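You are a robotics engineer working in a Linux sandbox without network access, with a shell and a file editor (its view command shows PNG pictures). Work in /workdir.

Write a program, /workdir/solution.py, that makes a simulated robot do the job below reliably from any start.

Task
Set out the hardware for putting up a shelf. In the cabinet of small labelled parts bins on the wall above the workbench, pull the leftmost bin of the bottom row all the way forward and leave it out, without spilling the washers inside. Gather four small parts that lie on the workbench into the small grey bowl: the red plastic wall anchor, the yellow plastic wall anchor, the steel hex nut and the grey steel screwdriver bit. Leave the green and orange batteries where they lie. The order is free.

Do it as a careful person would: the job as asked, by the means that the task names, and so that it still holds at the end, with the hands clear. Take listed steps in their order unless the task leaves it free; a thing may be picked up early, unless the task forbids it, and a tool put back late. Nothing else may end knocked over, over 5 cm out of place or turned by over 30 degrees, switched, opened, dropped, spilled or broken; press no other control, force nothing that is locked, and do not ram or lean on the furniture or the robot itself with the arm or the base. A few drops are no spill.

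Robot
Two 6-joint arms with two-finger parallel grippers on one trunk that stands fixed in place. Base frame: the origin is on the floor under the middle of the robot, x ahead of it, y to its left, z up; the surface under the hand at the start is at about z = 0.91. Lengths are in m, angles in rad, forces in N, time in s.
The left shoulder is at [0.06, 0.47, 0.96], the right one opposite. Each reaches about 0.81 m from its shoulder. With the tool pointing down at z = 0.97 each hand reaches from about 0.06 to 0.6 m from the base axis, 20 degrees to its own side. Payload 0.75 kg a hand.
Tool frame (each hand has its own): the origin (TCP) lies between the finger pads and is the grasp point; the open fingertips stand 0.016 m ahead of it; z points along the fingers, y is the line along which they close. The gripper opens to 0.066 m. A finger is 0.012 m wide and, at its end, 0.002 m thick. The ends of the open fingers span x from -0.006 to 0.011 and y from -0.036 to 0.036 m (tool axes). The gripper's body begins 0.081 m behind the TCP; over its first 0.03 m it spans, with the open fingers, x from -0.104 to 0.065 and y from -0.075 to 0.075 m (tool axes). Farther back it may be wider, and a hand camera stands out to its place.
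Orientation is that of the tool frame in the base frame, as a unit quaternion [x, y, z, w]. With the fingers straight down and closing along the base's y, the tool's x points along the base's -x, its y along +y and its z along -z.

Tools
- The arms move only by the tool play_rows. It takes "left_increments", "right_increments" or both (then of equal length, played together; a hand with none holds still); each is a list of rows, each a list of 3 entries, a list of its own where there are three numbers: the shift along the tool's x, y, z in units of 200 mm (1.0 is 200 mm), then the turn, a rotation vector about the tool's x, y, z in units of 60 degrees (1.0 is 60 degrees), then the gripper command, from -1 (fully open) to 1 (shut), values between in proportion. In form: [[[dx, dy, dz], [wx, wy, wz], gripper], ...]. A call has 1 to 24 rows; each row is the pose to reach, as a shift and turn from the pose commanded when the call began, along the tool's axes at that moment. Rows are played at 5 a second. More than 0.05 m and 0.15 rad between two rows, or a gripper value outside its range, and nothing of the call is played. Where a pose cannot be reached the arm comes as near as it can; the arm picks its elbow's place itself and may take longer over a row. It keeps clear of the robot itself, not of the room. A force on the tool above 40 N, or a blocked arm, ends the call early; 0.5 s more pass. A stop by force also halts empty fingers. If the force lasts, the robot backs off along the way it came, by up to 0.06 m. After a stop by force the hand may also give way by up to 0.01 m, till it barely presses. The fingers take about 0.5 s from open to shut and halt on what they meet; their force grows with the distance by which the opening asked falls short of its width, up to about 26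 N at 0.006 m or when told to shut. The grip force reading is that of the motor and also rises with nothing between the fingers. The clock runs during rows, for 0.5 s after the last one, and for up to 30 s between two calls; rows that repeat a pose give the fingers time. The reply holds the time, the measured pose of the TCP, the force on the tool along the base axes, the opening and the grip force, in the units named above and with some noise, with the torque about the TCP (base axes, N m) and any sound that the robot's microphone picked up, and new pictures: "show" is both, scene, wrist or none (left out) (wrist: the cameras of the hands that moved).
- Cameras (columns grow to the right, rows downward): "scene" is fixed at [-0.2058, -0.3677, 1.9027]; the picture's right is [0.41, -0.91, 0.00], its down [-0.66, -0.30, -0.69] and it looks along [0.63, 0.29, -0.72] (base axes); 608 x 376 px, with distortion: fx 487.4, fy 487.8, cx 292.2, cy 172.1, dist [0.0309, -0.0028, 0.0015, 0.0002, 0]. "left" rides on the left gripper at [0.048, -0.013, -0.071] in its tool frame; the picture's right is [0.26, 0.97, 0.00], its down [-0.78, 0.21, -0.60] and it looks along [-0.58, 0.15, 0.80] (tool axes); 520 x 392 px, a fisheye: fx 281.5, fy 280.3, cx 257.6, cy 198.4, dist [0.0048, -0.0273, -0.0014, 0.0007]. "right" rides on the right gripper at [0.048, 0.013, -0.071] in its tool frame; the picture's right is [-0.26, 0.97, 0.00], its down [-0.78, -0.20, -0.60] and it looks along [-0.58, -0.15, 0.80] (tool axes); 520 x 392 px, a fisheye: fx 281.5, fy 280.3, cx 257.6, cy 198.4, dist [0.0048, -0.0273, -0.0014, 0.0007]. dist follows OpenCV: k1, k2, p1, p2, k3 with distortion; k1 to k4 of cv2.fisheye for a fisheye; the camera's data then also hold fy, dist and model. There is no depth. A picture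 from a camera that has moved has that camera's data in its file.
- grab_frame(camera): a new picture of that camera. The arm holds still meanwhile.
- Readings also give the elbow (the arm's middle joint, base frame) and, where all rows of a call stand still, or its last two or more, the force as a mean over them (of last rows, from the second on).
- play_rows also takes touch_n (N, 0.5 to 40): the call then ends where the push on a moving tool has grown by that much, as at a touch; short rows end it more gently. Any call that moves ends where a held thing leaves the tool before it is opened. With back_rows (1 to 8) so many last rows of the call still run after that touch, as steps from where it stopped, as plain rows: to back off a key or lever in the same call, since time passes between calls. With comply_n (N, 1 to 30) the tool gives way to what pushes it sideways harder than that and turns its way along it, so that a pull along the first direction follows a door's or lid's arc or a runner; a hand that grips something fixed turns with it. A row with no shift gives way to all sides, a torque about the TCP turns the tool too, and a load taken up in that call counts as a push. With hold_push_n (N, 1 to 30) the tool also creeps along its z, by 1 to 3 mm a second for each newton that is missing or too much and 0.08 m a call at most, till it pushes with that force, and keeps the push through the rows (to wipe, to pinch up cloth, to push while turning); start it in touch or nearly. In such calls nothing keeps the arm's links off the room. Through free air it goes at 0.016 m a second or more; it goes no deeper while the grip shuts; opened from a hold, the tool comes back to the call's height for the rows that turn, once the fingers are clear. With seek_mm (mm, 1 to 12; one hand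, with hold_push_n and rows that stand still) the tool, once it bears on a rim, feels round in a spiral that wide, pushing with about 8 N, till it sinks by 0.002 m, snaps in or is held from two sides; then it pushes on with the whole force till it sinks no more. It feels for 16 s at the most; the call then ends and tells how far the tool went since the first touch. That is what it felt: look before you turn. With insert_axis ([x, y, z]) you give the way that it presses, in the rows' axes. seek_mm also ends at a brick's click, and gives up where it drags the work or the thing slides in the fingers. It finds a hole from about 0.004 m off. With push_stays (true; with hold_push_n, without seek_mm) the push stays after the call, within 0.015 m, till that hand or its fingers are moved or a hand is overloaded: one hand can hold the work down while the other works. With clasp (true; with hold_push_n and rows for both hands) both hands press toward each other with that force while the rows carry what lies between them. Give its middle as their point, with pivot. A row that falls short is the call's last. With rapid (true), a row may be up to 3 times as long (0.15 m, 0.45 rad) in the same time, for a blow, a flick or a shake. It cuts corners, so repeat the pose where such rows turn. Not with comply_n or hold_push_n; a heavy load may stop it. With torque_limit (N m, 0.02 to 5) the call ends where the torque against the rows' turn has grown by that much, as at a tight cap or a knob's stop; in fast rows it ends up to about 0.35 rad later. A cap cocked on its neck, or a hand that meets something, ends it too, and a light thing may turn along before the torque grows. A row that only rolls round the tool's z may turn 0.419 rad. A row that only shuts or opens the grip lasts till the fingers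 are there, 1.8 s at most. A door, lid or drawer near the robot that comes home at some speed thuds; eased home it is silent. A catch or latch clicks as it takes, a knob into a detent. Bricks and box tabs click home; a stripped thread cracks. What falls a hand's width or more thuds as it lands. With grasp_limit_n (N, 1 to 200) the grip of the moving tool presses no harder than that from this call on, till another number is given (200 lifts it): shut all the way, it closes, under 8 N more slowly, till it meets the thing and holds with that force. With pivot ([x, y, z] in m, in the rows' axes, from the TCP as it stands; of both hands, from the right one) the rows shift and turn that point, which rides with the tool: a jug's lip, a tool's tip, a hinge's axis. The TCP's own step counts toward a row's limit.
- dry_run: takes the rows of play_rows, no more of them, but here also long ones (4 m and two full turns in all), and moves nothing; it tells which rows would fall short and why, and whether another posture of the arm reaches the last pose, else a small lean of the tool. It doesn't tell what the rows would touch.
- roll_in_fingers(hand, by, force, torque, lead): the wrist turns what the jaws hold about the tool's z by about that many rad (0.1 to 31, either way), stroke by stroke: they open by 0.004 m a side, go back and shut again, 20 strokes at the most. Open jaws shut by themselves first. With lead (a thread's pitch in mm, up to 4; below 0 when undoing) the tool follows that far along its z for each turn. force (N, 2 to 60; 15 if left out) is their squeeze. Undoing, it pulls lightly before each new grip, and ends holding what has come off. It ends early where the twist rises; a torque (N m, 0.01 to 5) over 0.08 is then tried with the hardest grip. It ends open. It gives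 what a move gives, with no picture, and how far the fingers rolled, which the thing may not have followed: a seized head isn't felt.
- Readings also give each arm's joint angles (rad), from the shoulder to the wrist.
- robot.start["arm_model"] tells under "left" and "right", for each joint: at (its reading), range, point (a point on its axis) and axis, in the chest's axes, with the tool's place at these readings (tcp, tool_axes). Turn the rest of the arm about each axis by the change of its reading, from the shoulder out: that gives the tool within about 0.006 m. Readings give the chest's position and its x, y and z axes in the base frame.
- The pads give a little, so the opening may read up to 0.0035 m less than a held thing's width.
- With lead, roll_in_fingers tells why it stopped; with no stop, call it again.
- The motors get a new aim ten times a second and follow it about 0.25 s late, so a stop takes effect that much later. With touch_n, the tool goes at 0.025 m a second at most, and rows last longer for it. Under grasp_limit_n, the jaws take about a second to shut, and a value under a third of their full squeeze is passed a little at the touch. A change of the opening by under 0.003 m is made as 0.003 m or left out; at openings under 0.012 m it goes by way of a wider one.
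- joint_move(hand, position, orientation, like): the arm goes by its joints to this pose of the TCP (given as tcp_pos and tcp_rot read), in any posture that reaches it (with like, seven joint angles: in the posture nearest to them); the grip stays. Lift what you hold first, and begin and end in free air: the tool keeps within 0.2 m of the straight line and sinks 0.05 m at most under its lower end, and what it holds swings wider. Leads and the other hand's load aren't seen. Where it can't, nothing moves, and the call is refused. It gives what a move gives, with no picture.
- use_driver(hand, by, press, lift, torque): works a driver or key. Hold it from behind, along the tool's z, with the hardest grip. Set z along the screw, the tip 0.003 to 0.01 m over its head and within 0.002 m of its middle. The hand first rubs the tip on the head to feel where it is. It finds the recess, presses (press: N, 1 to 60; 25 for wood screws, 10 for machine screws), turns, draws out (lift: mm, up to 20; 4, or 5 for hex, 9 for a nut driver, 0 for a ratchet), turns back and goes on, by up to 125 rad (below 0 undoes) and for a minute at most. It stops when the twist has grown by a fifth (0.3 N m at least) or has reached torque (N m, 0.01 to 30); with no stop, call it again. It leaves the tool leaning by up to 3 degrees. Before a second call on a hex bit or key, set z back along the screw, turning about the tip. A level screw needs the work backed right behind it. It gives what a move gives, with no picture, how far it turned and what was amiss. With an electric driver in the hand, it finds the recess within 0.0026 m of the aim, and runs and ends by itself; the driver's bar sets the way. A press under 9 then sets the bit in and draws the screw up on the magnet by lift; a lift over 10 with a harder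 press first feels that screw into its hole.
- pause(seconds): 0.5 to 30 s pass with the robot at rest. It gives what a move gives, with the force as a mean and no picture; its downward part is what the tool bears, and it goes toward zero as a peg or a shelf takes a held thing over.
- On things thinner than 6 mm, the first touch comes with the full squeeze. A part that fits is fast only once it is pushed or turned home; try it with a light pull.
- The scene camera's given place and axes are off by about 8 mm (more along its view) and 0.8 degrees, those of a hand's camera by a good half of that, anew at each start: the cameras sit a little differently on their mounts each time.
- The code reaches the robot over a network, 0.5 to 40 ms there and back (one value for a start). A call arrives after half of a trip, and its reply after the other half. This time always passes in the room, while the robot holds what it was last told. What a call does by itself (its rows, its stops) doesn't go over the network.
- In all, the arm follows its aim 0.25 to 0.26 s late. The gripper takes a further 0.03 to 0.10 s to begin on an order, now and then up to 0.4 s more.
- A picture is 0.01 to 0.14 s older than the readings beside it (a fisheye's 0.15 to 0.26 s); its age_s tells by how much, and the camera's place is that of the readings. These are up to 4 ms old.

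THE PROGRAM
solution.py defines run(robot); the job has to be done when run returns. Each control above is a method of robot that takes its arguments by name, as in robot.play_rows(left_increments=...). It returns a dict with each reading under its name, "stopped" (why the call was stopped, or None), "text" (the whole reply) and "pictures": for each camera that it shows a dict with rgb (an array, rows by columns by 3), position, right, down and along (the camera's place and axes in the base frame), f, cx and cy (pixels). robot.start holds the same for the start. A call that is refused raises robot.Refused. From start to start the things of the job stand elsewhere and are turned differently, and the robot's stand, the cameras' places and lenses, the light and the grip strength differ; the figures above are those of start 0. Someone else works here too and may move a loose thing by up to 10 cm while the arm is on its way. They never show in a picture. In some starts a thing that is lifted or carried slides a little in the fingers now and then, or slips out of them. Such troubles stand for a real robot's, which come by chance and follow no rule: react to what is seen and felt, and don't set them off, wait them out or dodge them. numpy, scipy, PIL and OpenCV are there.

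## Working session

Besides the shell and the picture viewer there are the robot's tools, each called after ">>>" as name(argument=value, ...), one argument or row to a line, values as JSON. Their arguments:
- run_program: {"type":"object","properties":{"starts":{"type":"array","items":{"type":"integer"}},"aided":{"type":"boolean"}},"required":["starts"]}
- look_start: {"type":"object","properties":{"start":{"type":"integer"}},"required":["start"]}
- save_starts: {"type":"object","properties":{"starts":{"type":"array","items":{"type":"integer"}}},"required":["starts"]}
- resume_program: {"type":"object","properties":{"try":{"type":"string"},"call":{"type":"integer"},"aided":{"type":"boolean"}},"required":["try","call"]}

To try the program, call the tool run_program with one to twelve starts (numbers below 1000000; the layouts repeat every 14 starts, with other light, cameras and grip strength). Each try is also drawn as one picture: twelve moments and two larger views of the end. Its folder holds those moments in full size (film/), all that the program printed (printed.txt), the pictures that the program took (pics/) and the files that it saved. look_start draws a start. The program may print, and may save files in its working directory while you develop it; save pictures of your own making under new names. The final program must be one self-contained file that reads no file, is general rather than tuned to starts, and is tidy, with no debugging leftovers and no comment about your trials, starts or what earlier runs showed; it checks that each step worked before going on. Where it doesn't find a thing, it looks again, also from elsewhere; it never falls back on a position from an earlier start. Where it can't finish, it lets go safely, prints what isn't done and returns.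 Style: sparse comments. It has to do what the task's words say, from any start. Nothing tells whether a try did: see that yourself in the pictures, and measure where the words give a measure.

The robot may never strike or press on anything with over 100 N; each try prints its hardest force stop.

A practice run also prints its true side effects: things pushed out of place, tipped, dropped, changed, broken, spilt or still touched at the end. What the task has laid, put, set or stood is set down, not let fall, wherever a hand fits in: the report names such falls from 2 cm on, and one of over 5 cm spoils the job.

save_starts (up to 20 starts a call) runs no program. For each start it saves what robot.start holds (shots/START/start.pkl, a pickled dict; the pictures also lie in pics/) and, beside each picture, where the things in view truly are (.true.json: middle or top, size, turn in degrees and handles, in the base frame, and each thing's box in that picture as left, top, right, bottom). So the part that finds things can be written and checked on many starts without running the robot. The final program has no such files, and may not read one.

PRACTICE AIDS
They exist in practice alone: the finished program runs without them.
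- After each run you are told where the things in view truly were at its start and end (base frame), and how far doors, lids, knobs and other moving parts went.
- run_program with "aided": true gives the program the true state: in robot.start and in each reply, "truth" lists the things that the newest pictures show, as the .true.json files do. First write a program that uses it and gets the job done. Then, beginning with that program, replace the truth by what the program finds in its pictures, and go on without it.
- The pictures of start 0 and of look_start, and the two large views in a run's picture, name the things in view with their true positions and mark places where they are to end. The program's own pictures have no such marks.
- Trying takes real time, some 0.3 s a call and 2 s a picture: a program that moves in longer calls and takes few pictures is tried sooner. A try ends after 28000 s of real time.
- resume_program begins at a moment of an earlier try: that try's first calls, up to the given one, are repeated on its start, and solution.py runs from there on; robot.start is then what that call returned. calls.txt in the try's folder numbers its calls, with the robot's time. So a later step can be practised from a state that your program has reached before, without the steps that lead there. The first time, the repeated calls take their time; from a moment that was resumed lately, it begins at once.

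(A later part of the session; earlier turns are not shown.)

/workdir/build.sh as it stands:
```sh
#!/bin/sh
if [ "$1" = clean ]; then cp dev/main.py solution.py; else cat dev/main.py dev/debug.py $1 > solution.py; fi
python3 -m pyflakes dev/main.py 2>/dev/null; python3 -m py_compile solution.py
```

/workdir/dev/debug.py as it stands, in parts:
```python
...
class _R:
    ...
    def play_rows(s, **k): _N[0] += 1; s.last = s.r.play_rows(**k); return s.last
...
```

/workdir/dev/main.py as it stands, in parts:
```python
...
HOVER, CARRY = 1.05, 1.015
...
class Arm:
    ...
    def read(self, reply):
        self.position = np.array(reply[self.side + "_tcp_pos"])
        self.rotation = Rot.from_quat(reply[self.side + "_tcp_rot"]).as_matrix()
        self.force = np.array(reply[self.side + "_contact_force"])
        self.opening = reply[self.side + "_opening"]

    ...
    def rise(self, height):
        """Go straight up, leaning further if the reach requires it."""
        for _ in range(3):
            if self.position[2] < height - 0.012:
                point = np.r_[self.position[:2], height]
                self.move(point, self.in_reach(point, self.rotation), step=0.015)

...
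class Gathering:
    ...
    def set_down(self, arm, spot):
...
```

```bash
cd /workdir && sed -n 330,900p dev/main.py | head -c 29000
```

```text
    if hit.sum() < 0.65 * clear.sum() or hit[:ROWS].sum() < 0.6:
        raise StepFailed("the bins could not be made out")
    return pose


class Arm:
    """Moves the measured pose of one hand, leading each big joint by what its friction holds back."""

    def __init__(self, robot, side):
        self.robot, self.side = robot, side
        self.sign = 1 if side == "left" else -1
        self.shoulder = np.array([0.06, 0.47 * self.sign, 0.96])
        self.read(robot.start)
        self.home = self.position, self.rotation
        self.lead = np.zeros(3)
        self.width = OPEN
        self.camera_shift = None

    def read(self, reply):
        self.position = np.array(reply[self.side + "_tcp_pos"])
        self.rotation = Rot.from_quat(reply[self.side + "_tcp_rot"]).as_matrix()
        self.force = np.array(reply[self.side + "_contact_force"])
        self.opening = reply[self.side + "_opening"]

    def wrist(self, point, rotation):
        return point - TOOL_LENGTH * rotation[:, 2] - self.shoulder

    def reaches(self, point, rotation, margin=0.0):
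        return np.linalg.norm(self.wrist(point, rotation)) < WRIST_REACH - margin

    def joints(self, point, rotation):
        """Turn of the waist, rise of the upper arm, and rise of the forearm against it."""
        x, y, z = wrist = self.wrist(point, rotation)
        bend = np.arccos(min(np.linalg.norm(wrist), 0.6) / (2 * LINK))
        return np.array([np.arctan2(y, x), np.arctan2(z, np.hypot(x, y)) + bend, -2 * bend])

    def forearm(self):
        """The forearm's axes: along it, along the elbow's axis, and upward across it."""
        waist, upper, elbow = self.joints(self.position, self.rotation)
        return Rot.from_euler("ZY", [waist, -upper - elbow]).as_matrix().T

    def command(self, joints, lead, rotation):
        waist, upper, elbow = joints + lead
        out, up = LINK * (heading(upper) + heading(upper + elbow))
        rotation = Rot.from_euler("ZYZ", [waist, -lead[1] - lead[2], -joints[0]]).as_matrix() @ rotation
        return self.shoulder + np.r_[out * heading(waist), up] + TOOL_LENGTH * rotation[:, 2], rotation

    def azimuth(self, point):
        return np.arctan2(point[1] - self.shoulder[1], point[0] - self.shoulder[0])

    def leaning(self, point, lean, yaw=None):
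        azimuth = self.azimuth(point)
        return pointing_down(azimuth if yaw is None else yaw, lean * heading(azimuth))

    def lean(self, point, margin=0.0):
        """The least outward lean of the tool that reaches the point."""
        return next((lean for lean in LEANS if self.reaches(point, self.leaning(point, lean), margin)), LEANS[-1])

    def facing(self, point, yaw=None):
        return self.leaning(point, self.lean(point, 0.012), yaw)

    def in_reach(self, point, rotation):
        return rotation if self.reaches(point, rotation) else self.facing(point, np.arctan2(*-rotation[1::-1, 0]))

    def play(self, poses):
        """Go on from the first pose through the others; False if the arm was stopped."""
        for first in range(0, len(poses) - 1, 24):
            origin, axes = poses[first]
            rows = [[((point - origin) @ axes / 0.2).tolist(),
                     (Rot.from_matrix(axes.T @ rotation).as_rotvec() * 3 / np.pi).tolist(),
                     float(1 - 2 * self.width / OPEN)] for point, rotation in poses[first + 1:first + 25]]
            reply = self.robot.play_rows(**{self.side + "_increments": rows})
            self.read(reply)
            if reply["stopped"]:
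                self.lead = np.array([0, -abs(self.lead[1]), 0])
                return False
        return True

    def move(self, target, rotation=None, width=None, step=0.035, shoulder=True):
        self.width = self.width if width is None else width
        shift = target - self.position
        turn = np.zeros(3) if rotation is None else Rot.from_matrix(rotation @ self.rotation.T).as_rotvec()
        count = int(max(np.linalg.norm(shift) / step, np.linalg.norm(turn) / 0.12)) + 1
        joints, rotation = self.joints(self.position, self.rotation), self.rotation
        poses = [self.command(joints, self.lead, rotation)]
        for share in np.arange(1, count + 1) / count:
            point, turned = self.position + share * shift, Rot.from_rotvec(share * turn).as_matrix() @ self.rotation
            ahead = self.joints(point, turned)
            if not shoulder:
                ahead[1:] = joints[1], ahead[1] + ahead[2] - joints[1]
            play = PLAY * [1, np.linalg.norm(self.wrist(point, turned)[:2]), 1]
            moving = np.abs(ahead - joints) > 0.0005
            lead = np.where(moving, np.sign(ahead - joints) * play, self.lead * [1, shoulder, 1])
            if np.abs(lead - self.lead).max() > 0.008:
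                poses += [self.command(joints, part, rotation) for part in ((self.lead + lead) / 2, lead)]
            joints, self.lead, rotation = ahead, lead, turned
            poses.append(self.command(joints, lead, rotation))
        return self.play(poses)

    def go(self, *args, **kwargs):
        if not self.move(*args, **kwargs):
            raise StepFailed("the arm was stopped on its way")

    def nudge(self, target):
        """A short, exact move. The shoulder, which has most play, rests; the tool leans a little instead."""
        along, axis, _ = self.forearm()
        swing = (target - self.position) @ along / (TOOL_LENGTH * np.cross(axis, self.rotation[:, 2]) @ along)
        self.go(target, Rot.from_rotvec(swing * axis).as_matrix() @ self.rotation, step=0.005, shoulder=False)

    def lower(self, target):
        """Sink to the target, or till the tool bears on something, and ease off again."""
        stalled = 0.0
        while self.position[2] > target[2] + 0.0005:
            before, step = self.position, 0.0018
            self.nudge(before + np.r_[np.clip(0.7 * (target - before)[:2], -0.002, 0.002), -step])
            stalled = max(0.0, stalled + 0.7 * step - (before - self.position)[2])
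            if stalled > (0.0005 if self.force @ self.forearm()[2] > 11 else 0.006):
                self.nudge(self.position + 0.0004 * UP)
                break

    def rise(self, height):
        """Go straight up, leaning further if the reach requires it."""
        for _ in range(3):
            if self.position[2] < height - 0.012:
                point = np.r_[self.position[:2], height]
                self.move(point, self.in_reach(point, self.rotation), step=0.015)

    def park(self):
        self.rise(HOVER)
        if not self.move(*self.home):
            self.move(*self.home)

    def grip(self, width):
        self.width = min(width, OPEN)
        self.play([self.home] * 4)

    def picture(self):
        time.sleep(0.25)
        picture = self.robot.grab_frame(camera=self.side)["pictures"][self.side]
        return View(picture, self.position, self.rotation, self.opening)

    def look(self):
        return self.picture().mount(self.camera_shift)

    def look_from(self, stations):
        views = []
        for x, y, yaw in stations:
            point = np.array([x, y * self.sign, 1.14])
            self.move(point, self.facing(point, -yaw * self.sign), OPEN)
            views.append(self.picture())
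        self.park()
        if self.camera_shift is None:
            self.camera_shift = camera_shift(views)
        return [view.mount(self.camera_shift) for view in views]


class Gathering:
    STATIONS = (((0.30, 0.43, 0), (0.29, 0.31, 0), (0.29, 0.19, 0.1), (0.29, 0.08, 0.3)),
                ((0.38, 0.42, 0.2), (0.38, 0.26, 0.3), (0.36, 0.08, 0.7), (0.25, 0.04, 0.2), (0.24, 0.36, -0.2)))
    BOWL_LEAN, PICK_LEAN = np.radians(25.5), np.radians(40)

    def __init__(self, arms):
        self.arms = arms
        self.bowl = None
        self.placed = set()

    def run(self):
        """Fetch what lies on the bench till a fresh look finds nothing left; gives what is missing."""
        stations, empty_looks = self.STATIONS[0], 0
        for _ in range(8):
            found = self.survey(stations)
            if not found and len(self.placed) == len(PARTS):
                break
            if found and self.bowl is not None:
                for name, places in found.items():
                    self.placed.discard(name)
                    self.fetch(name, places)
            else:
                empty_looks += 1
                if empty_looks > 2:
                    break
            stations = self.STATIONS[empty_looks % 2]
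        return [name for name in PARTS if name not in self.placed]

    def survey(self, stations):
        views = [view for arm in self.arms for view in arm.look_from(stations)]
        bowls = [bowl for view in views for bowl in find_bowl(view, view.position + [0.1, 0, 0], 0.27)
                 if self.within_reach(bowl.xy)]
        self.bowl = max(bowls, key=lambda bowl: bowl.score).xy if bowls else None
        plans = [Plan(view, view.position + [0.12, 0, 0], 0.26, 0.00125) for view in views]
        found = {}
        for name in PARTS:
            seen = [part for plan in plans for part in self.on_bench(plan, name, 0.75 if name in self.placed else 0.6)]
            for part in sorted(seen, key=lambda part: -part.score):
                if all(np.linalg.norm(part.xy - xy) > 0.05 for xy in found.get(name, [])):
                    found.setdefault(name, []).append(part.xy)
        return found

    def within_reach(self, xy):
        return min(arm.lean(np.r_[xy, BENCH + 0.07]) for arm in self.arms) < self.PICK_LEAN

    def on_bench(self, plan, name, least):
        return [part for part in find_parts(plan, name, least) if self.within_reach(part.xy)
                and (self.bowl is None or np.linalg.norm(part.xy - self.bowl) > 0.045)]

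    def fetch(self, name, places):
        xy = places.pop(0)
        for _ in range(5):
            arm, direct = self.choose_arm(xy)
            for other in self.arms:
                if other is not arm and np.linalg.norm(other.position - other.home[0]) > 0.05:
                    other.park()
            try:
                spot = None if direct else self.handover_spot(arm)
                part, plan = self.hover(arm, name, xy)
                if part is None:
                    if not places:
                        return
                    xy = places.pop(0)
                    continue
                xy = part.xy
                if self.choose_arm(xy) != (arm, direct) and np.linalg.norm(xy - plan.xy.mean((0, 1))) > 0.02:
                    continue
                self.pick(arm, name, part, plan)
                if direct and self.put_in_bowl(arm, name):
                    self.placed.add(name)
                    return
                xy = self.set_down(arm, spot)
            except StepFailed as trouble:
                print(f"{name}: {trouble}")
                xy = self.recover(arm, xy)

    def bowl_lean(self, arm):
        """The least lean with which the tool can be slid into the bowl along its own axis."""
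        floor = np.r_[self.bowl, BENCH + 0.03]
        for lean in LEANS:
            rotation = arm.leaning(floor, lean)
            if arm.reaches(floor, rotation) and arm.reaches(backed(floor, rotation, CARRY - floor[2]), rotation):
                break
        return lean

    def choose_arm(self, xy):
        """The arm to pick with, and whether it also reaches into the bowl."""
        leans = {arm: arm.lean(np.r_[xy, BENCH + 0.07]) for arm in self.arms}
        by_reach = sorted(self.arms, key=lambda arm: np.linalg.norm(xy - arm.shoulder[:2]))
        for arm in by_reach:
            if self.serves_bowl(arm) and leans[arm] <= max(np.radians(14), leans[by_reach[0]]):
                return arm, True
        return by_reach[0], False

    def serves_bowl(self, arm):
        return self.bowl_lean(arm) <= max(self.BOWL_LEAN, min(map(self.bowl_lean, self.arms)))

    def hover(self, arm, name, xy):
        point = np.r_[xy, HOVER]
        arm.rise(CARRY)
        arm.go(point, arm.facing(point), OPEN)
        view = arm.look()
        self.follow_bowl(view, 0.7)
        plan = Plan(view, xy, 0.17, 0.001)
        parts = self.on_bench(plan, name, 0.55)
        return (parts[0] if parts else None), plan

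    def follow_bowl(self, view, least):
        bowls = find_bowl(view, self.bowl, 0.18)
        if bowls and bowls[0].score > least:
            self.bowl = bowls[0].xy
            return True
        return False

    def grasp_rotation(self, arm, kind, part, plan, gap):
        """The most upright grasp in reach that keeps the fingers off the bowl and other things."""
        period = np.pi / 3 if kind.length == kind.width else np.pi
        azimuth = arm.azimuth(part.xy)
        yaws = azimuth + wrap(part.yaw - azimuth + period * np.arange(round(np.pi / period)), np.pi)
        outline = [(TIP_NEAR, KNEE), (TIP_FAR, SPINE), (TIP_FAR, FINGER[-1]), (TIP_NEAR, FINGER[6])]
        fingers = np.vstack([finger_points(along_edges(outline)[0], side, gap) for side in (-1, 1)]) - FINGERTIP
        a, b = beyond(plan.xy - part.xy, kind, part.yaw)
        clutter = blur(plan.taken * ((a > 0.003) | (b > 0.003)), 2)

        def cost(yaw, lean):
            rotation = pointing_down(yaw, lean)
            if not arm.reaches(np.r_[part.xy, BENCH + 0.05] - rotation @ FINGERTIP, rotation):
                return np.inf
            points = fingers @ rotation.T + np.r_[part.xy, 0]
            low = points[points[:, 2] < BOWL_HEIGHT + 0.005]
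            in_bowl = max(0, BOWL_RADIUS + 0.006 - np.linalg.norm(low[:, :2] - self.bowl, axis=1).min())
            cells = np.clip(np.int32((low[:, :2] - plan.xy[0, 0]) / plan.pitch), 0, len(clutter) - 1)
            in_clutter = np.average(clutter[cells[:, 0], cells[:, 1]], weights=1 + 2 * (low[:, 2] < 0.018))
            return (6 * np.linalg.norm(lean) + 6 * abs(rotation[2, 1]) + 0.3 * abs(yaw - azimuth)
                    + 800 * in_bowl + 8 * in_clutter)

        options = [(yaw, lean) for yaw in yaws for lean in offsets(0.7, 0.05).reshape(-1, 2)]
        return pointing_down(*min(options, key=lambda option: cost(*option)))

    def pick(self, arm, name, part, plan):
        kind = PARTS[name]
        gap = kind.width + 0.016
        rotation = self.grasp_rotation(arm, kind, part, plan, gap)
        tips = np.vstack([finger_points([TIP_NEAR, TIP_FAR], side, gap) for side in (-1, 1)])
        contact = BENCH - (tips @ rotation[2]).min()

        def above(xy, height):
            return np.r_[xy - (rotation @ (FINGERTIP - 0.004 * UP))[:2], contact + height]

        def sight(least):
            parts = find_parts(Plan(arm.look(), part.xy, 0.055, 0.0006), name, least)
            if not parts or np.linalg.norm(parts[0].xy - part.xy) > 0.02:
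                raise StepFailed("not under the hand")
            if kind.length > kind.width and abs(wrap(parts[0].yaw - part.yaw, np.pi)) > 0.35:
                raise StepFailed("it has been turned")
            return parts[0]

        start = above(part.xy, 0.085)
        arm.go(start, arm.in_reach(start, rotation), gap)
        arm.go(above(part.xy, 0.05), rotation, step=0.012)
        part = sight(0.35)
        arm.go(above(part.xy, 0.024), rotation, step=0.008)
        part = sight(0.3)
        for _ in range(3):
            arm.nudge(above(part.xy, 0.014))
            arm.nudge(above(part.xy, 0.008))
            arm.lower(above(part.xy, -0.008))
            part = sight(0.2)
            off = np.abs((above(part.xy, 0) - arm.position) * [1, 1, 0] @ rotation)
            if off[0] < max(0.0035, kind.length / 6) and off[1] < 0.0055 and arm.position[2] < contact + 0.007:
                break
            arm.nudge(arm.position + 0.018 * UP)
        arm.grip(0)
        if not kind.held[0] < arm.opening < kind.held[1]:
            arm.grip(gap)
            raise StepFailed("the grasp missed")
        arm.rise(CARRY)
        self.check_held(arm)

    @staticmethod
    def check_held(arm):
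        if arm.opening < 0.002:
            raise StepFailed("it slipped from the fingers")

    def put_in_bowl(self, arm, name):
        """False, with the part still held, if the bowl has gone beyond this arm's reach."""
        kind = PARTS[name]
        for _ in range(5):
            if not self.serves_bowl(arm):
                return False
            expected, rotation = self.bowl, arm.leaning(self.bowl, self.bowl_lean(arm))
            depth = BENCH + BOWL_FLOOR + 0.006 + 0.003 * len(self.placed)
            offset = depth * UP - rotation @ (FINGERTIP - [0, kind.beside, 0])

            def inside(height):
                return backed(np.r_[self.bowl, 0] + offset, rotation, height)

            arm.go(inside(CARRY - offset[2]), rotation, step=0.025)
            self.check_held(arm)
            if not self.follow_bowl(arm.look(), 0.55):
                self.seek_bowl(arm)
                continue
            if np.linalg.norm(self.bowl - expected) > 0.025:
                continue
            expected = self.bowl
            arm.go(inside(0.05), rotation, step=0.012)
            self.follow_bowl(arm.look(), 0.55)
            if np.linalg.norm(self.bowl - expected) > 0.015:
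                arm.rise(CARRY)
                continue
            arm.go(inside(0.02), rotation, step=0.008)
            arm.nudge(inside(0.008))
            arm.lower(inside(0))
            self.check_held(arm)
            arm.grip(arm.opening + 0.012)
            arm.move(backed(arm.position, rotation, CARRY - arm.position[2]), step=0.015)
            return True
        raise StepFailed("the bowl was not found")

    def seek_bowl(self, arm):
        for sideways in (0, -0.1, 0.1):
            point = np.array([0.3, arm.sign * max(0.1, arm.sign * self.bowl[1] + sideways + 0.1), 1.12])
            arm.go(point, arm.facing(point))
            if self.follow_bowl(arm.look(), 0.55):
                return

    def handover_spot(self, arm):
        """A bare place on the bench that both arms reach."""
        point = np.array([0.33, 0.02 * arm.sign, HOVER + 0.03])
        arm.rise(CARRY)
        arm.go(point, arm.facing(point, -0.3 * arm.sign))
        plan = Plan(arm.look(), np.array([0.34, 0.0]), 0.16, 0.002)
        bare = np.uint8(blur(plan.free, 1) > 0.6) * (plan.distance(self.bowl) > BOWL_RADIUS + 0.02)
        room = np.minimum(cv2.distanceTransform(np.pad(bare, 1), cv2.DIST_L2, 5)[1:-1, 1:-1] * plan.pitch, 0.045)
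        stretch = np.max([plan.distance(each.shoulder[:2]) for each in self.arms], axis=0)
        score = room - np.maximum(stretch - 0.56, 0) - 0.01 * stretch
        return plan.xy[np.unravel_index(score.argmax(), score.shape)]

    def set_down(self, arm, spot):
        spot = self.handover_spot(arm) if spot is None else spot
        rotation = arm.facing(np.r_[spot, BENCH + 0.06], -0.5 * arm.sign)
        place = np.r_[spot, BENCH] - rotation @ FINGERTIP
        start = np.r_[place[:2], CARRY]
        arm.go(start, arm.facing(start, -0.5 * arm.sign), step=0.025)
        arm.go(place + 0.024 * UP, rotation, step=0.012)
        arm.nudge(place + 0.012 * UP)
        arm.lower(place - 0.005 * UP)
        arm.grip(arm.opening + 0.014)
        arm.rise(CARRY)
        return spot

    def recover(self, arm, xy):
        """Free the hand after a failed step; gives the place to look for the part."""
        held = arm.width == 0
        arm.rise(CARRY)
        if held and arm.opening > 0.002:
            return self.set_down(arm, None)
        return arm.position[:2] if held else xy


class BinPull:
    LOOKING = pointing_down(0, (np.radians(60), 0))
    TOOLS = [pointing_down(0, (tilt, 0)) for tilt in np.radians(np.arange(70, 80))]

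    def __init__(self, arms):
        self.arms = arms
        self.out = 0.0

    def run(self):
        for arm in self.arms:
            pulled = any(self.try_from(arm, y * arm.sign) for y in (0.47, 0.58, 0.33, 0.18))
            arm.park()
            if pulled:
                return True
        return False

    def try_from(self, arm, y):
        for _ in range(3):
            try:
                pose = self.look_for_cabinet(arm, y)
                if pose is None:
                    break
                self.draw(arm, self.take_tab(arm, pose))
                self.let_go(arm)
                return True
            except StepFailed as trouble:
                print(f"bin: {trouble}")
                self.let_go(arm)
        return False

    def look_for_cabinet(self, arm, y):
        for _ in range(3):
            arm.go(np.array([0.5, y, 1.19]), self.LOOKING, OPEN)
            pose = find_cabinet(arm.look())
            if pose is None or abs(pose[1] - 0.015 - y) < 0.02:
                return pose
            y = pose[1] - 0.015
            if not arm.reaches(np.array([0.5, y, 1.19]), self.LOOKING):
                return None
        return pose

    def take_tab(self, arm, pose):
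        """Grip the tab by its sides, moving only forward; gives the tool's x for the shut bin."""
        tab = pose[:3] + TAB_ROOT + [-0.025, 0, 0.015]
        tool = next((tool for tool in self.TOOLS if arm.reaches(tab, tool, 0.02)), self.TOOLS[-1])

        def before_tab(back, left=0.0):
            tips = Rot.from_rotvec(pose[3:]).inv().apply(arm.position + tool @ FINGERTIP - pose[:3])
            return arm.position + TAB_ROOT + [-back - self.out, left, 0] - tips

        arm.go(before_tab(max(0.11 - self.out, 0.06), 0.012), tool, step=0.03)
        pose = fit_cabinet(arm.look(), pose)
        arm.go(before_tab(0.045, 0.006), tool, step=0.012)
        pose = fit_cabinet(arm.look(), pose)
        target = before_tab(0.007)
        for back in (0.02, 0.01, 0.004, 0):
            if (target - arm.position)[0] > back + 0.0015:
                arm.move(target - [back, 0, 0], tool, 0.05, step=0.004)
        arm.grip(0)
        if not 0.02 < arm.opening < 0.033:
            raise StepFailed("the tab is not between the fingers")
        return arm.position[0] + self.out

    def draw(self, arm, shut):
        """Pull along the runners till the bin comes to its stop."""
        drag, strain = [], 0.0
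        for _ in range(40):
            before = arm.position[0]
            left = BIN_TRAVEL - (shut - before)
            self.out = max(self.out, BIN_TRAVEL - left - 0.01)
            step = 0.012 if 0.022 < left < BIN_TRAVEL - 0.003 else 0.0015
            moved = arm.move(arm.position - [step, 0, 0], step=0.004)
            if arm.opening < 0.02:
                raise StepFailed("the tab slipped from the fingers")
            drag.append(arm.force[0])
            strain = max(0.0, strain + 0.6 * step - (before - arm.position[0]))
            if left < 0.012 and (not moved or strain > 0.0005 and drag[-1] > np.median(drag[-7:]) + 5):
                return
            if not moved:
                break
        raise StepFailed("it does not come all the way")

    def let_go(self, arm):
        arm.grip(0.05)
        arm.move(arm.position + [-0.03, 0, 0.003], step=0.008)
        arm.move(np.array([0.5, arm.position[1], 1.19]), self.LOOKING, OPEN, step=0.02)


def run(robot):
    arms = [Arm(robot, side) for side in ("right", "left")]
    missing = Gathering(arms).run()
    pulled = BinPull(arms).run()
    for name in missing:
        print(f"Not done: the {name} is not known to be in the bowl.")
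    if not pulled:
        print("Not done: the bin is not pulled all the way out.")
    if pulled and not missing:
        print("Done: the four parts are in the bowl and the bin is out.")
```

```bash
cd /workdir && cat dev/debug.py && cat summ.py && ls runs | tail -8 && ls
```

```text
import pickle as _pk, sys as _sys, time as _tm, traceback as _tb
np.set_printoptions(precision=4, suppress=True, linewidth=200)
_F = open('log.txt', 'w'); _P = []; _N = [0]
def _log(*a): print(*a, file=_F, flush=True)
def _who():
    f = _sys._getframe(2); n = []
    while f and len(n) < 3:
        if f.f_code.co_name not in ('go', 'move', '_w', '<listcomp>', 'look', 'nudge'): n.append(f.f_code.co_name)
        f = f.f_back
    return '<'.join(n[:2])
_move, _picture, _run = Arm.play, Arm.picture, run
class _R:
    def __init__(s, r): s.r = r; s.start = r.start; s.Refused = r.Refused; s.last = r.start
    def play_rows(s, **k): _N[0] += 1; s.last = s.r.play_rows(**k); return s.last
    def grab_frame(s, **k): _N[0] += 1; s.pic = s.r.grab_frame(**k); return s.pic
def _m(s, *a, **k):
    ok = _move(s, *a, **k); L = s.robot.last
    _log(_N[0], s.side[0], _who(), 't%.0f' % L['time_s'], (s.position * 1000).round(1), 'e', ((s.position - getattr(s, '_t', s.position)) * 1000).round(1), 'L', np.sign(s.lead).astype(int), 'lean %.0f d%.0f' % (np.degrees(np.arccos(min(1, -s.rotation[2, 2]))), 1000 * np.linalg.norm(s.wrist(s.position, s.rotation))), 'F', np.round(s.forearm() @ s.force).astype(int), s.opening,
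         '' if ok else 'STOP ' + str(L['stopped'])[:150], *['SHORT ' + l[:150] for l in L['text'].split('\n') if 'reach' in l], *[l[:100] for l in L['text'].split('\n') if 'sound' in l or 'microph' in l])
    return ok
def _p(s):
    v = _picture(s)
    _P.append(dict(tag=_who(), cam=s.side, pic=s.robot.pic['pictures'][s.side], truth=s.robot.pic.get('truth'), pose=(s.position, s.rotation, s.opening), shift=s.camera_shift))
    _log(_N[0], 'PIC', len(_P) - 1, _who(), list(s.robot.pic) if len(_P) == 1 else ''); return v
_mv = Arm.move
def _w(s, t, *a, **k):
    s._t = t; return _mv(s, t, *a, **k)
Arm.play, Arm.picture, Arm.move = _m, _p, _w
def _spy(name, show):
    f = globals()[name]
    def _w(*a, **k):
        r = f(*a, **k); t = show(r, *a)
        if t: _log('   ', name, t)
        return r
    globals()[name] = _w
_spy('find_parts', lambda r, p, n, l: r and n + ' ' + '; '.join('%.2f %s %.0f' % (s.score, (s.xy * 1000).round(1), np.degrees(s.yaw)) for s in r))
_spy('find_bowl', lambda r, *a: r and '; '.join('%.2f %s' % (s.score, (s.xy * 1000).round(1)) for s in r))
_spy('camera_shift', lambda r, *a: str((r * 1000).round(1)))
_spy('find_cabinet', lambda r, *a: str(r))
_spy('fit_edges', lambda r, *a: '%s hit %.1f of %.1f' % (r[0], r[1].sum(), r[2].sum()))
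_print = print
def print(*a, **k):
    _print(*a, **k)
    if 'file' not in k: _log('PRINT', *a)
def run(robot):
    try:
        _run(_R(robot))
    finally:
        _pk.dump(_P, open('log.pkl', 'wb'))
import sys, re, glob
for d in sorted(sum([glob.glob(f'runs/{a}*') for a in sys.argv[1:]], [])):
    try: L = open(d + '/log.txt').read().split('\n')
    except FileNotFoundError: continue
    print('==', d[5:]); name = ''; out = ''; last = None; worst = 0
    for l in L:
        m = re.match(r'\s+find_parts (\w+ \w+) (\S+) \[\s*(\S+)\s+(\S+)\s*\]', l)
        if m: name = m[1].split()[0][:3]; last = m; continue
        if 'PRINT' in l and 'Done: the four' not in l: out += '\n   ' + l[:110] + '\n'
        m = re.match(r'(\d+) (\w) (\S+) t(\d+) \[(.*?)\] e \[(.*?)\] L .*? lean (\d+) d(\d+) F \[(.*?)\] (\S+)(.*)', l)
        if not m: continue
        p = [float(x) for x in m[5].split()]; e = [float(x) for x in m[6].split()]
        if m[11].strip(): out += f'\n   {m[1]} {m[3]} {p} {m[11][:110]}\n'
        if m[3] == 'grip<pick' and float(m[10]) != 0 and float(m[10]) < 0.0225 or m[3] == 'grip<pick' and float(m[10]) == 0:
            out += f' | {m[1]} {m[2]} {name} {last[2]} z{p[2]:.0f} L{m[7]} d{m[8]} op{1000*float(m[10]):.1f}'
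        if m[3] == 'grip<put_in_bowl': out += f' put z{p[2]:.0f} L{m[7]}'
        if m[3] == 'grip<set_down': out += f' SET {p}'
        if m[3] == 'grip<take_tab': out += f' | tab {p} L{m[7]} op{1000*float(m[10]):.1f}'; x0 = p[0]
        if m[3] == 'draw' or m[3].startswith('draw'): dr = f' drawn {x0 - p[0]:.1f} F{m[9].split()[0]}'
        if m[3] == 'grip<let_go' and 'dr' in dir(): out += dr; del dr
    print(out)
009_start13
010_start13
011_start100
011_start103
011_start104
011_start107
011_start111
011_start98
__pycache__
build.sh
dev
mont.py
pics
runs
shots
showlog.py
solution.py
start0
summ.py
t1.py
t10.py
t11.py
t12.py
t13.py
t14.py
t15.py
t16.py
t17.py
t18.py
t19.py
t2.py
t20.py
t21.py
t22.py
t3.py
t4.py
t5.py
t6.py
t7.py
t8.py
t9.py
v
```

```bash
cd /workdir && python3 - <<'E'
s=open('dev/main.py').read()
s=s.replace('''            reply = self.robot.play_rows(**{self.side + "_increments": rows})
            self.read(reply)
''','''            try:
                reply = self.robot.play_rows(**{self.side + "_increments": rows})
            except self.robot.Refused:
                return False
            self.read(reply)
''')
s=s.replace('''        if held and arm.opening > 0.002:
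            return self.set_down(arm, None)
        return arm.position[:2] if held else xy
''','''        for _ in range(3 if held and arm.opening > 0.002 else 0):
            try:
                return self.set_down(arm, None)
            except StepFailed:
                arm.rise(CARRY)
        return arm.position[:2] if held else xy
''')
open('dev/main.py','w').write(s)
E
./build.sh
```

```text
(no output)
```

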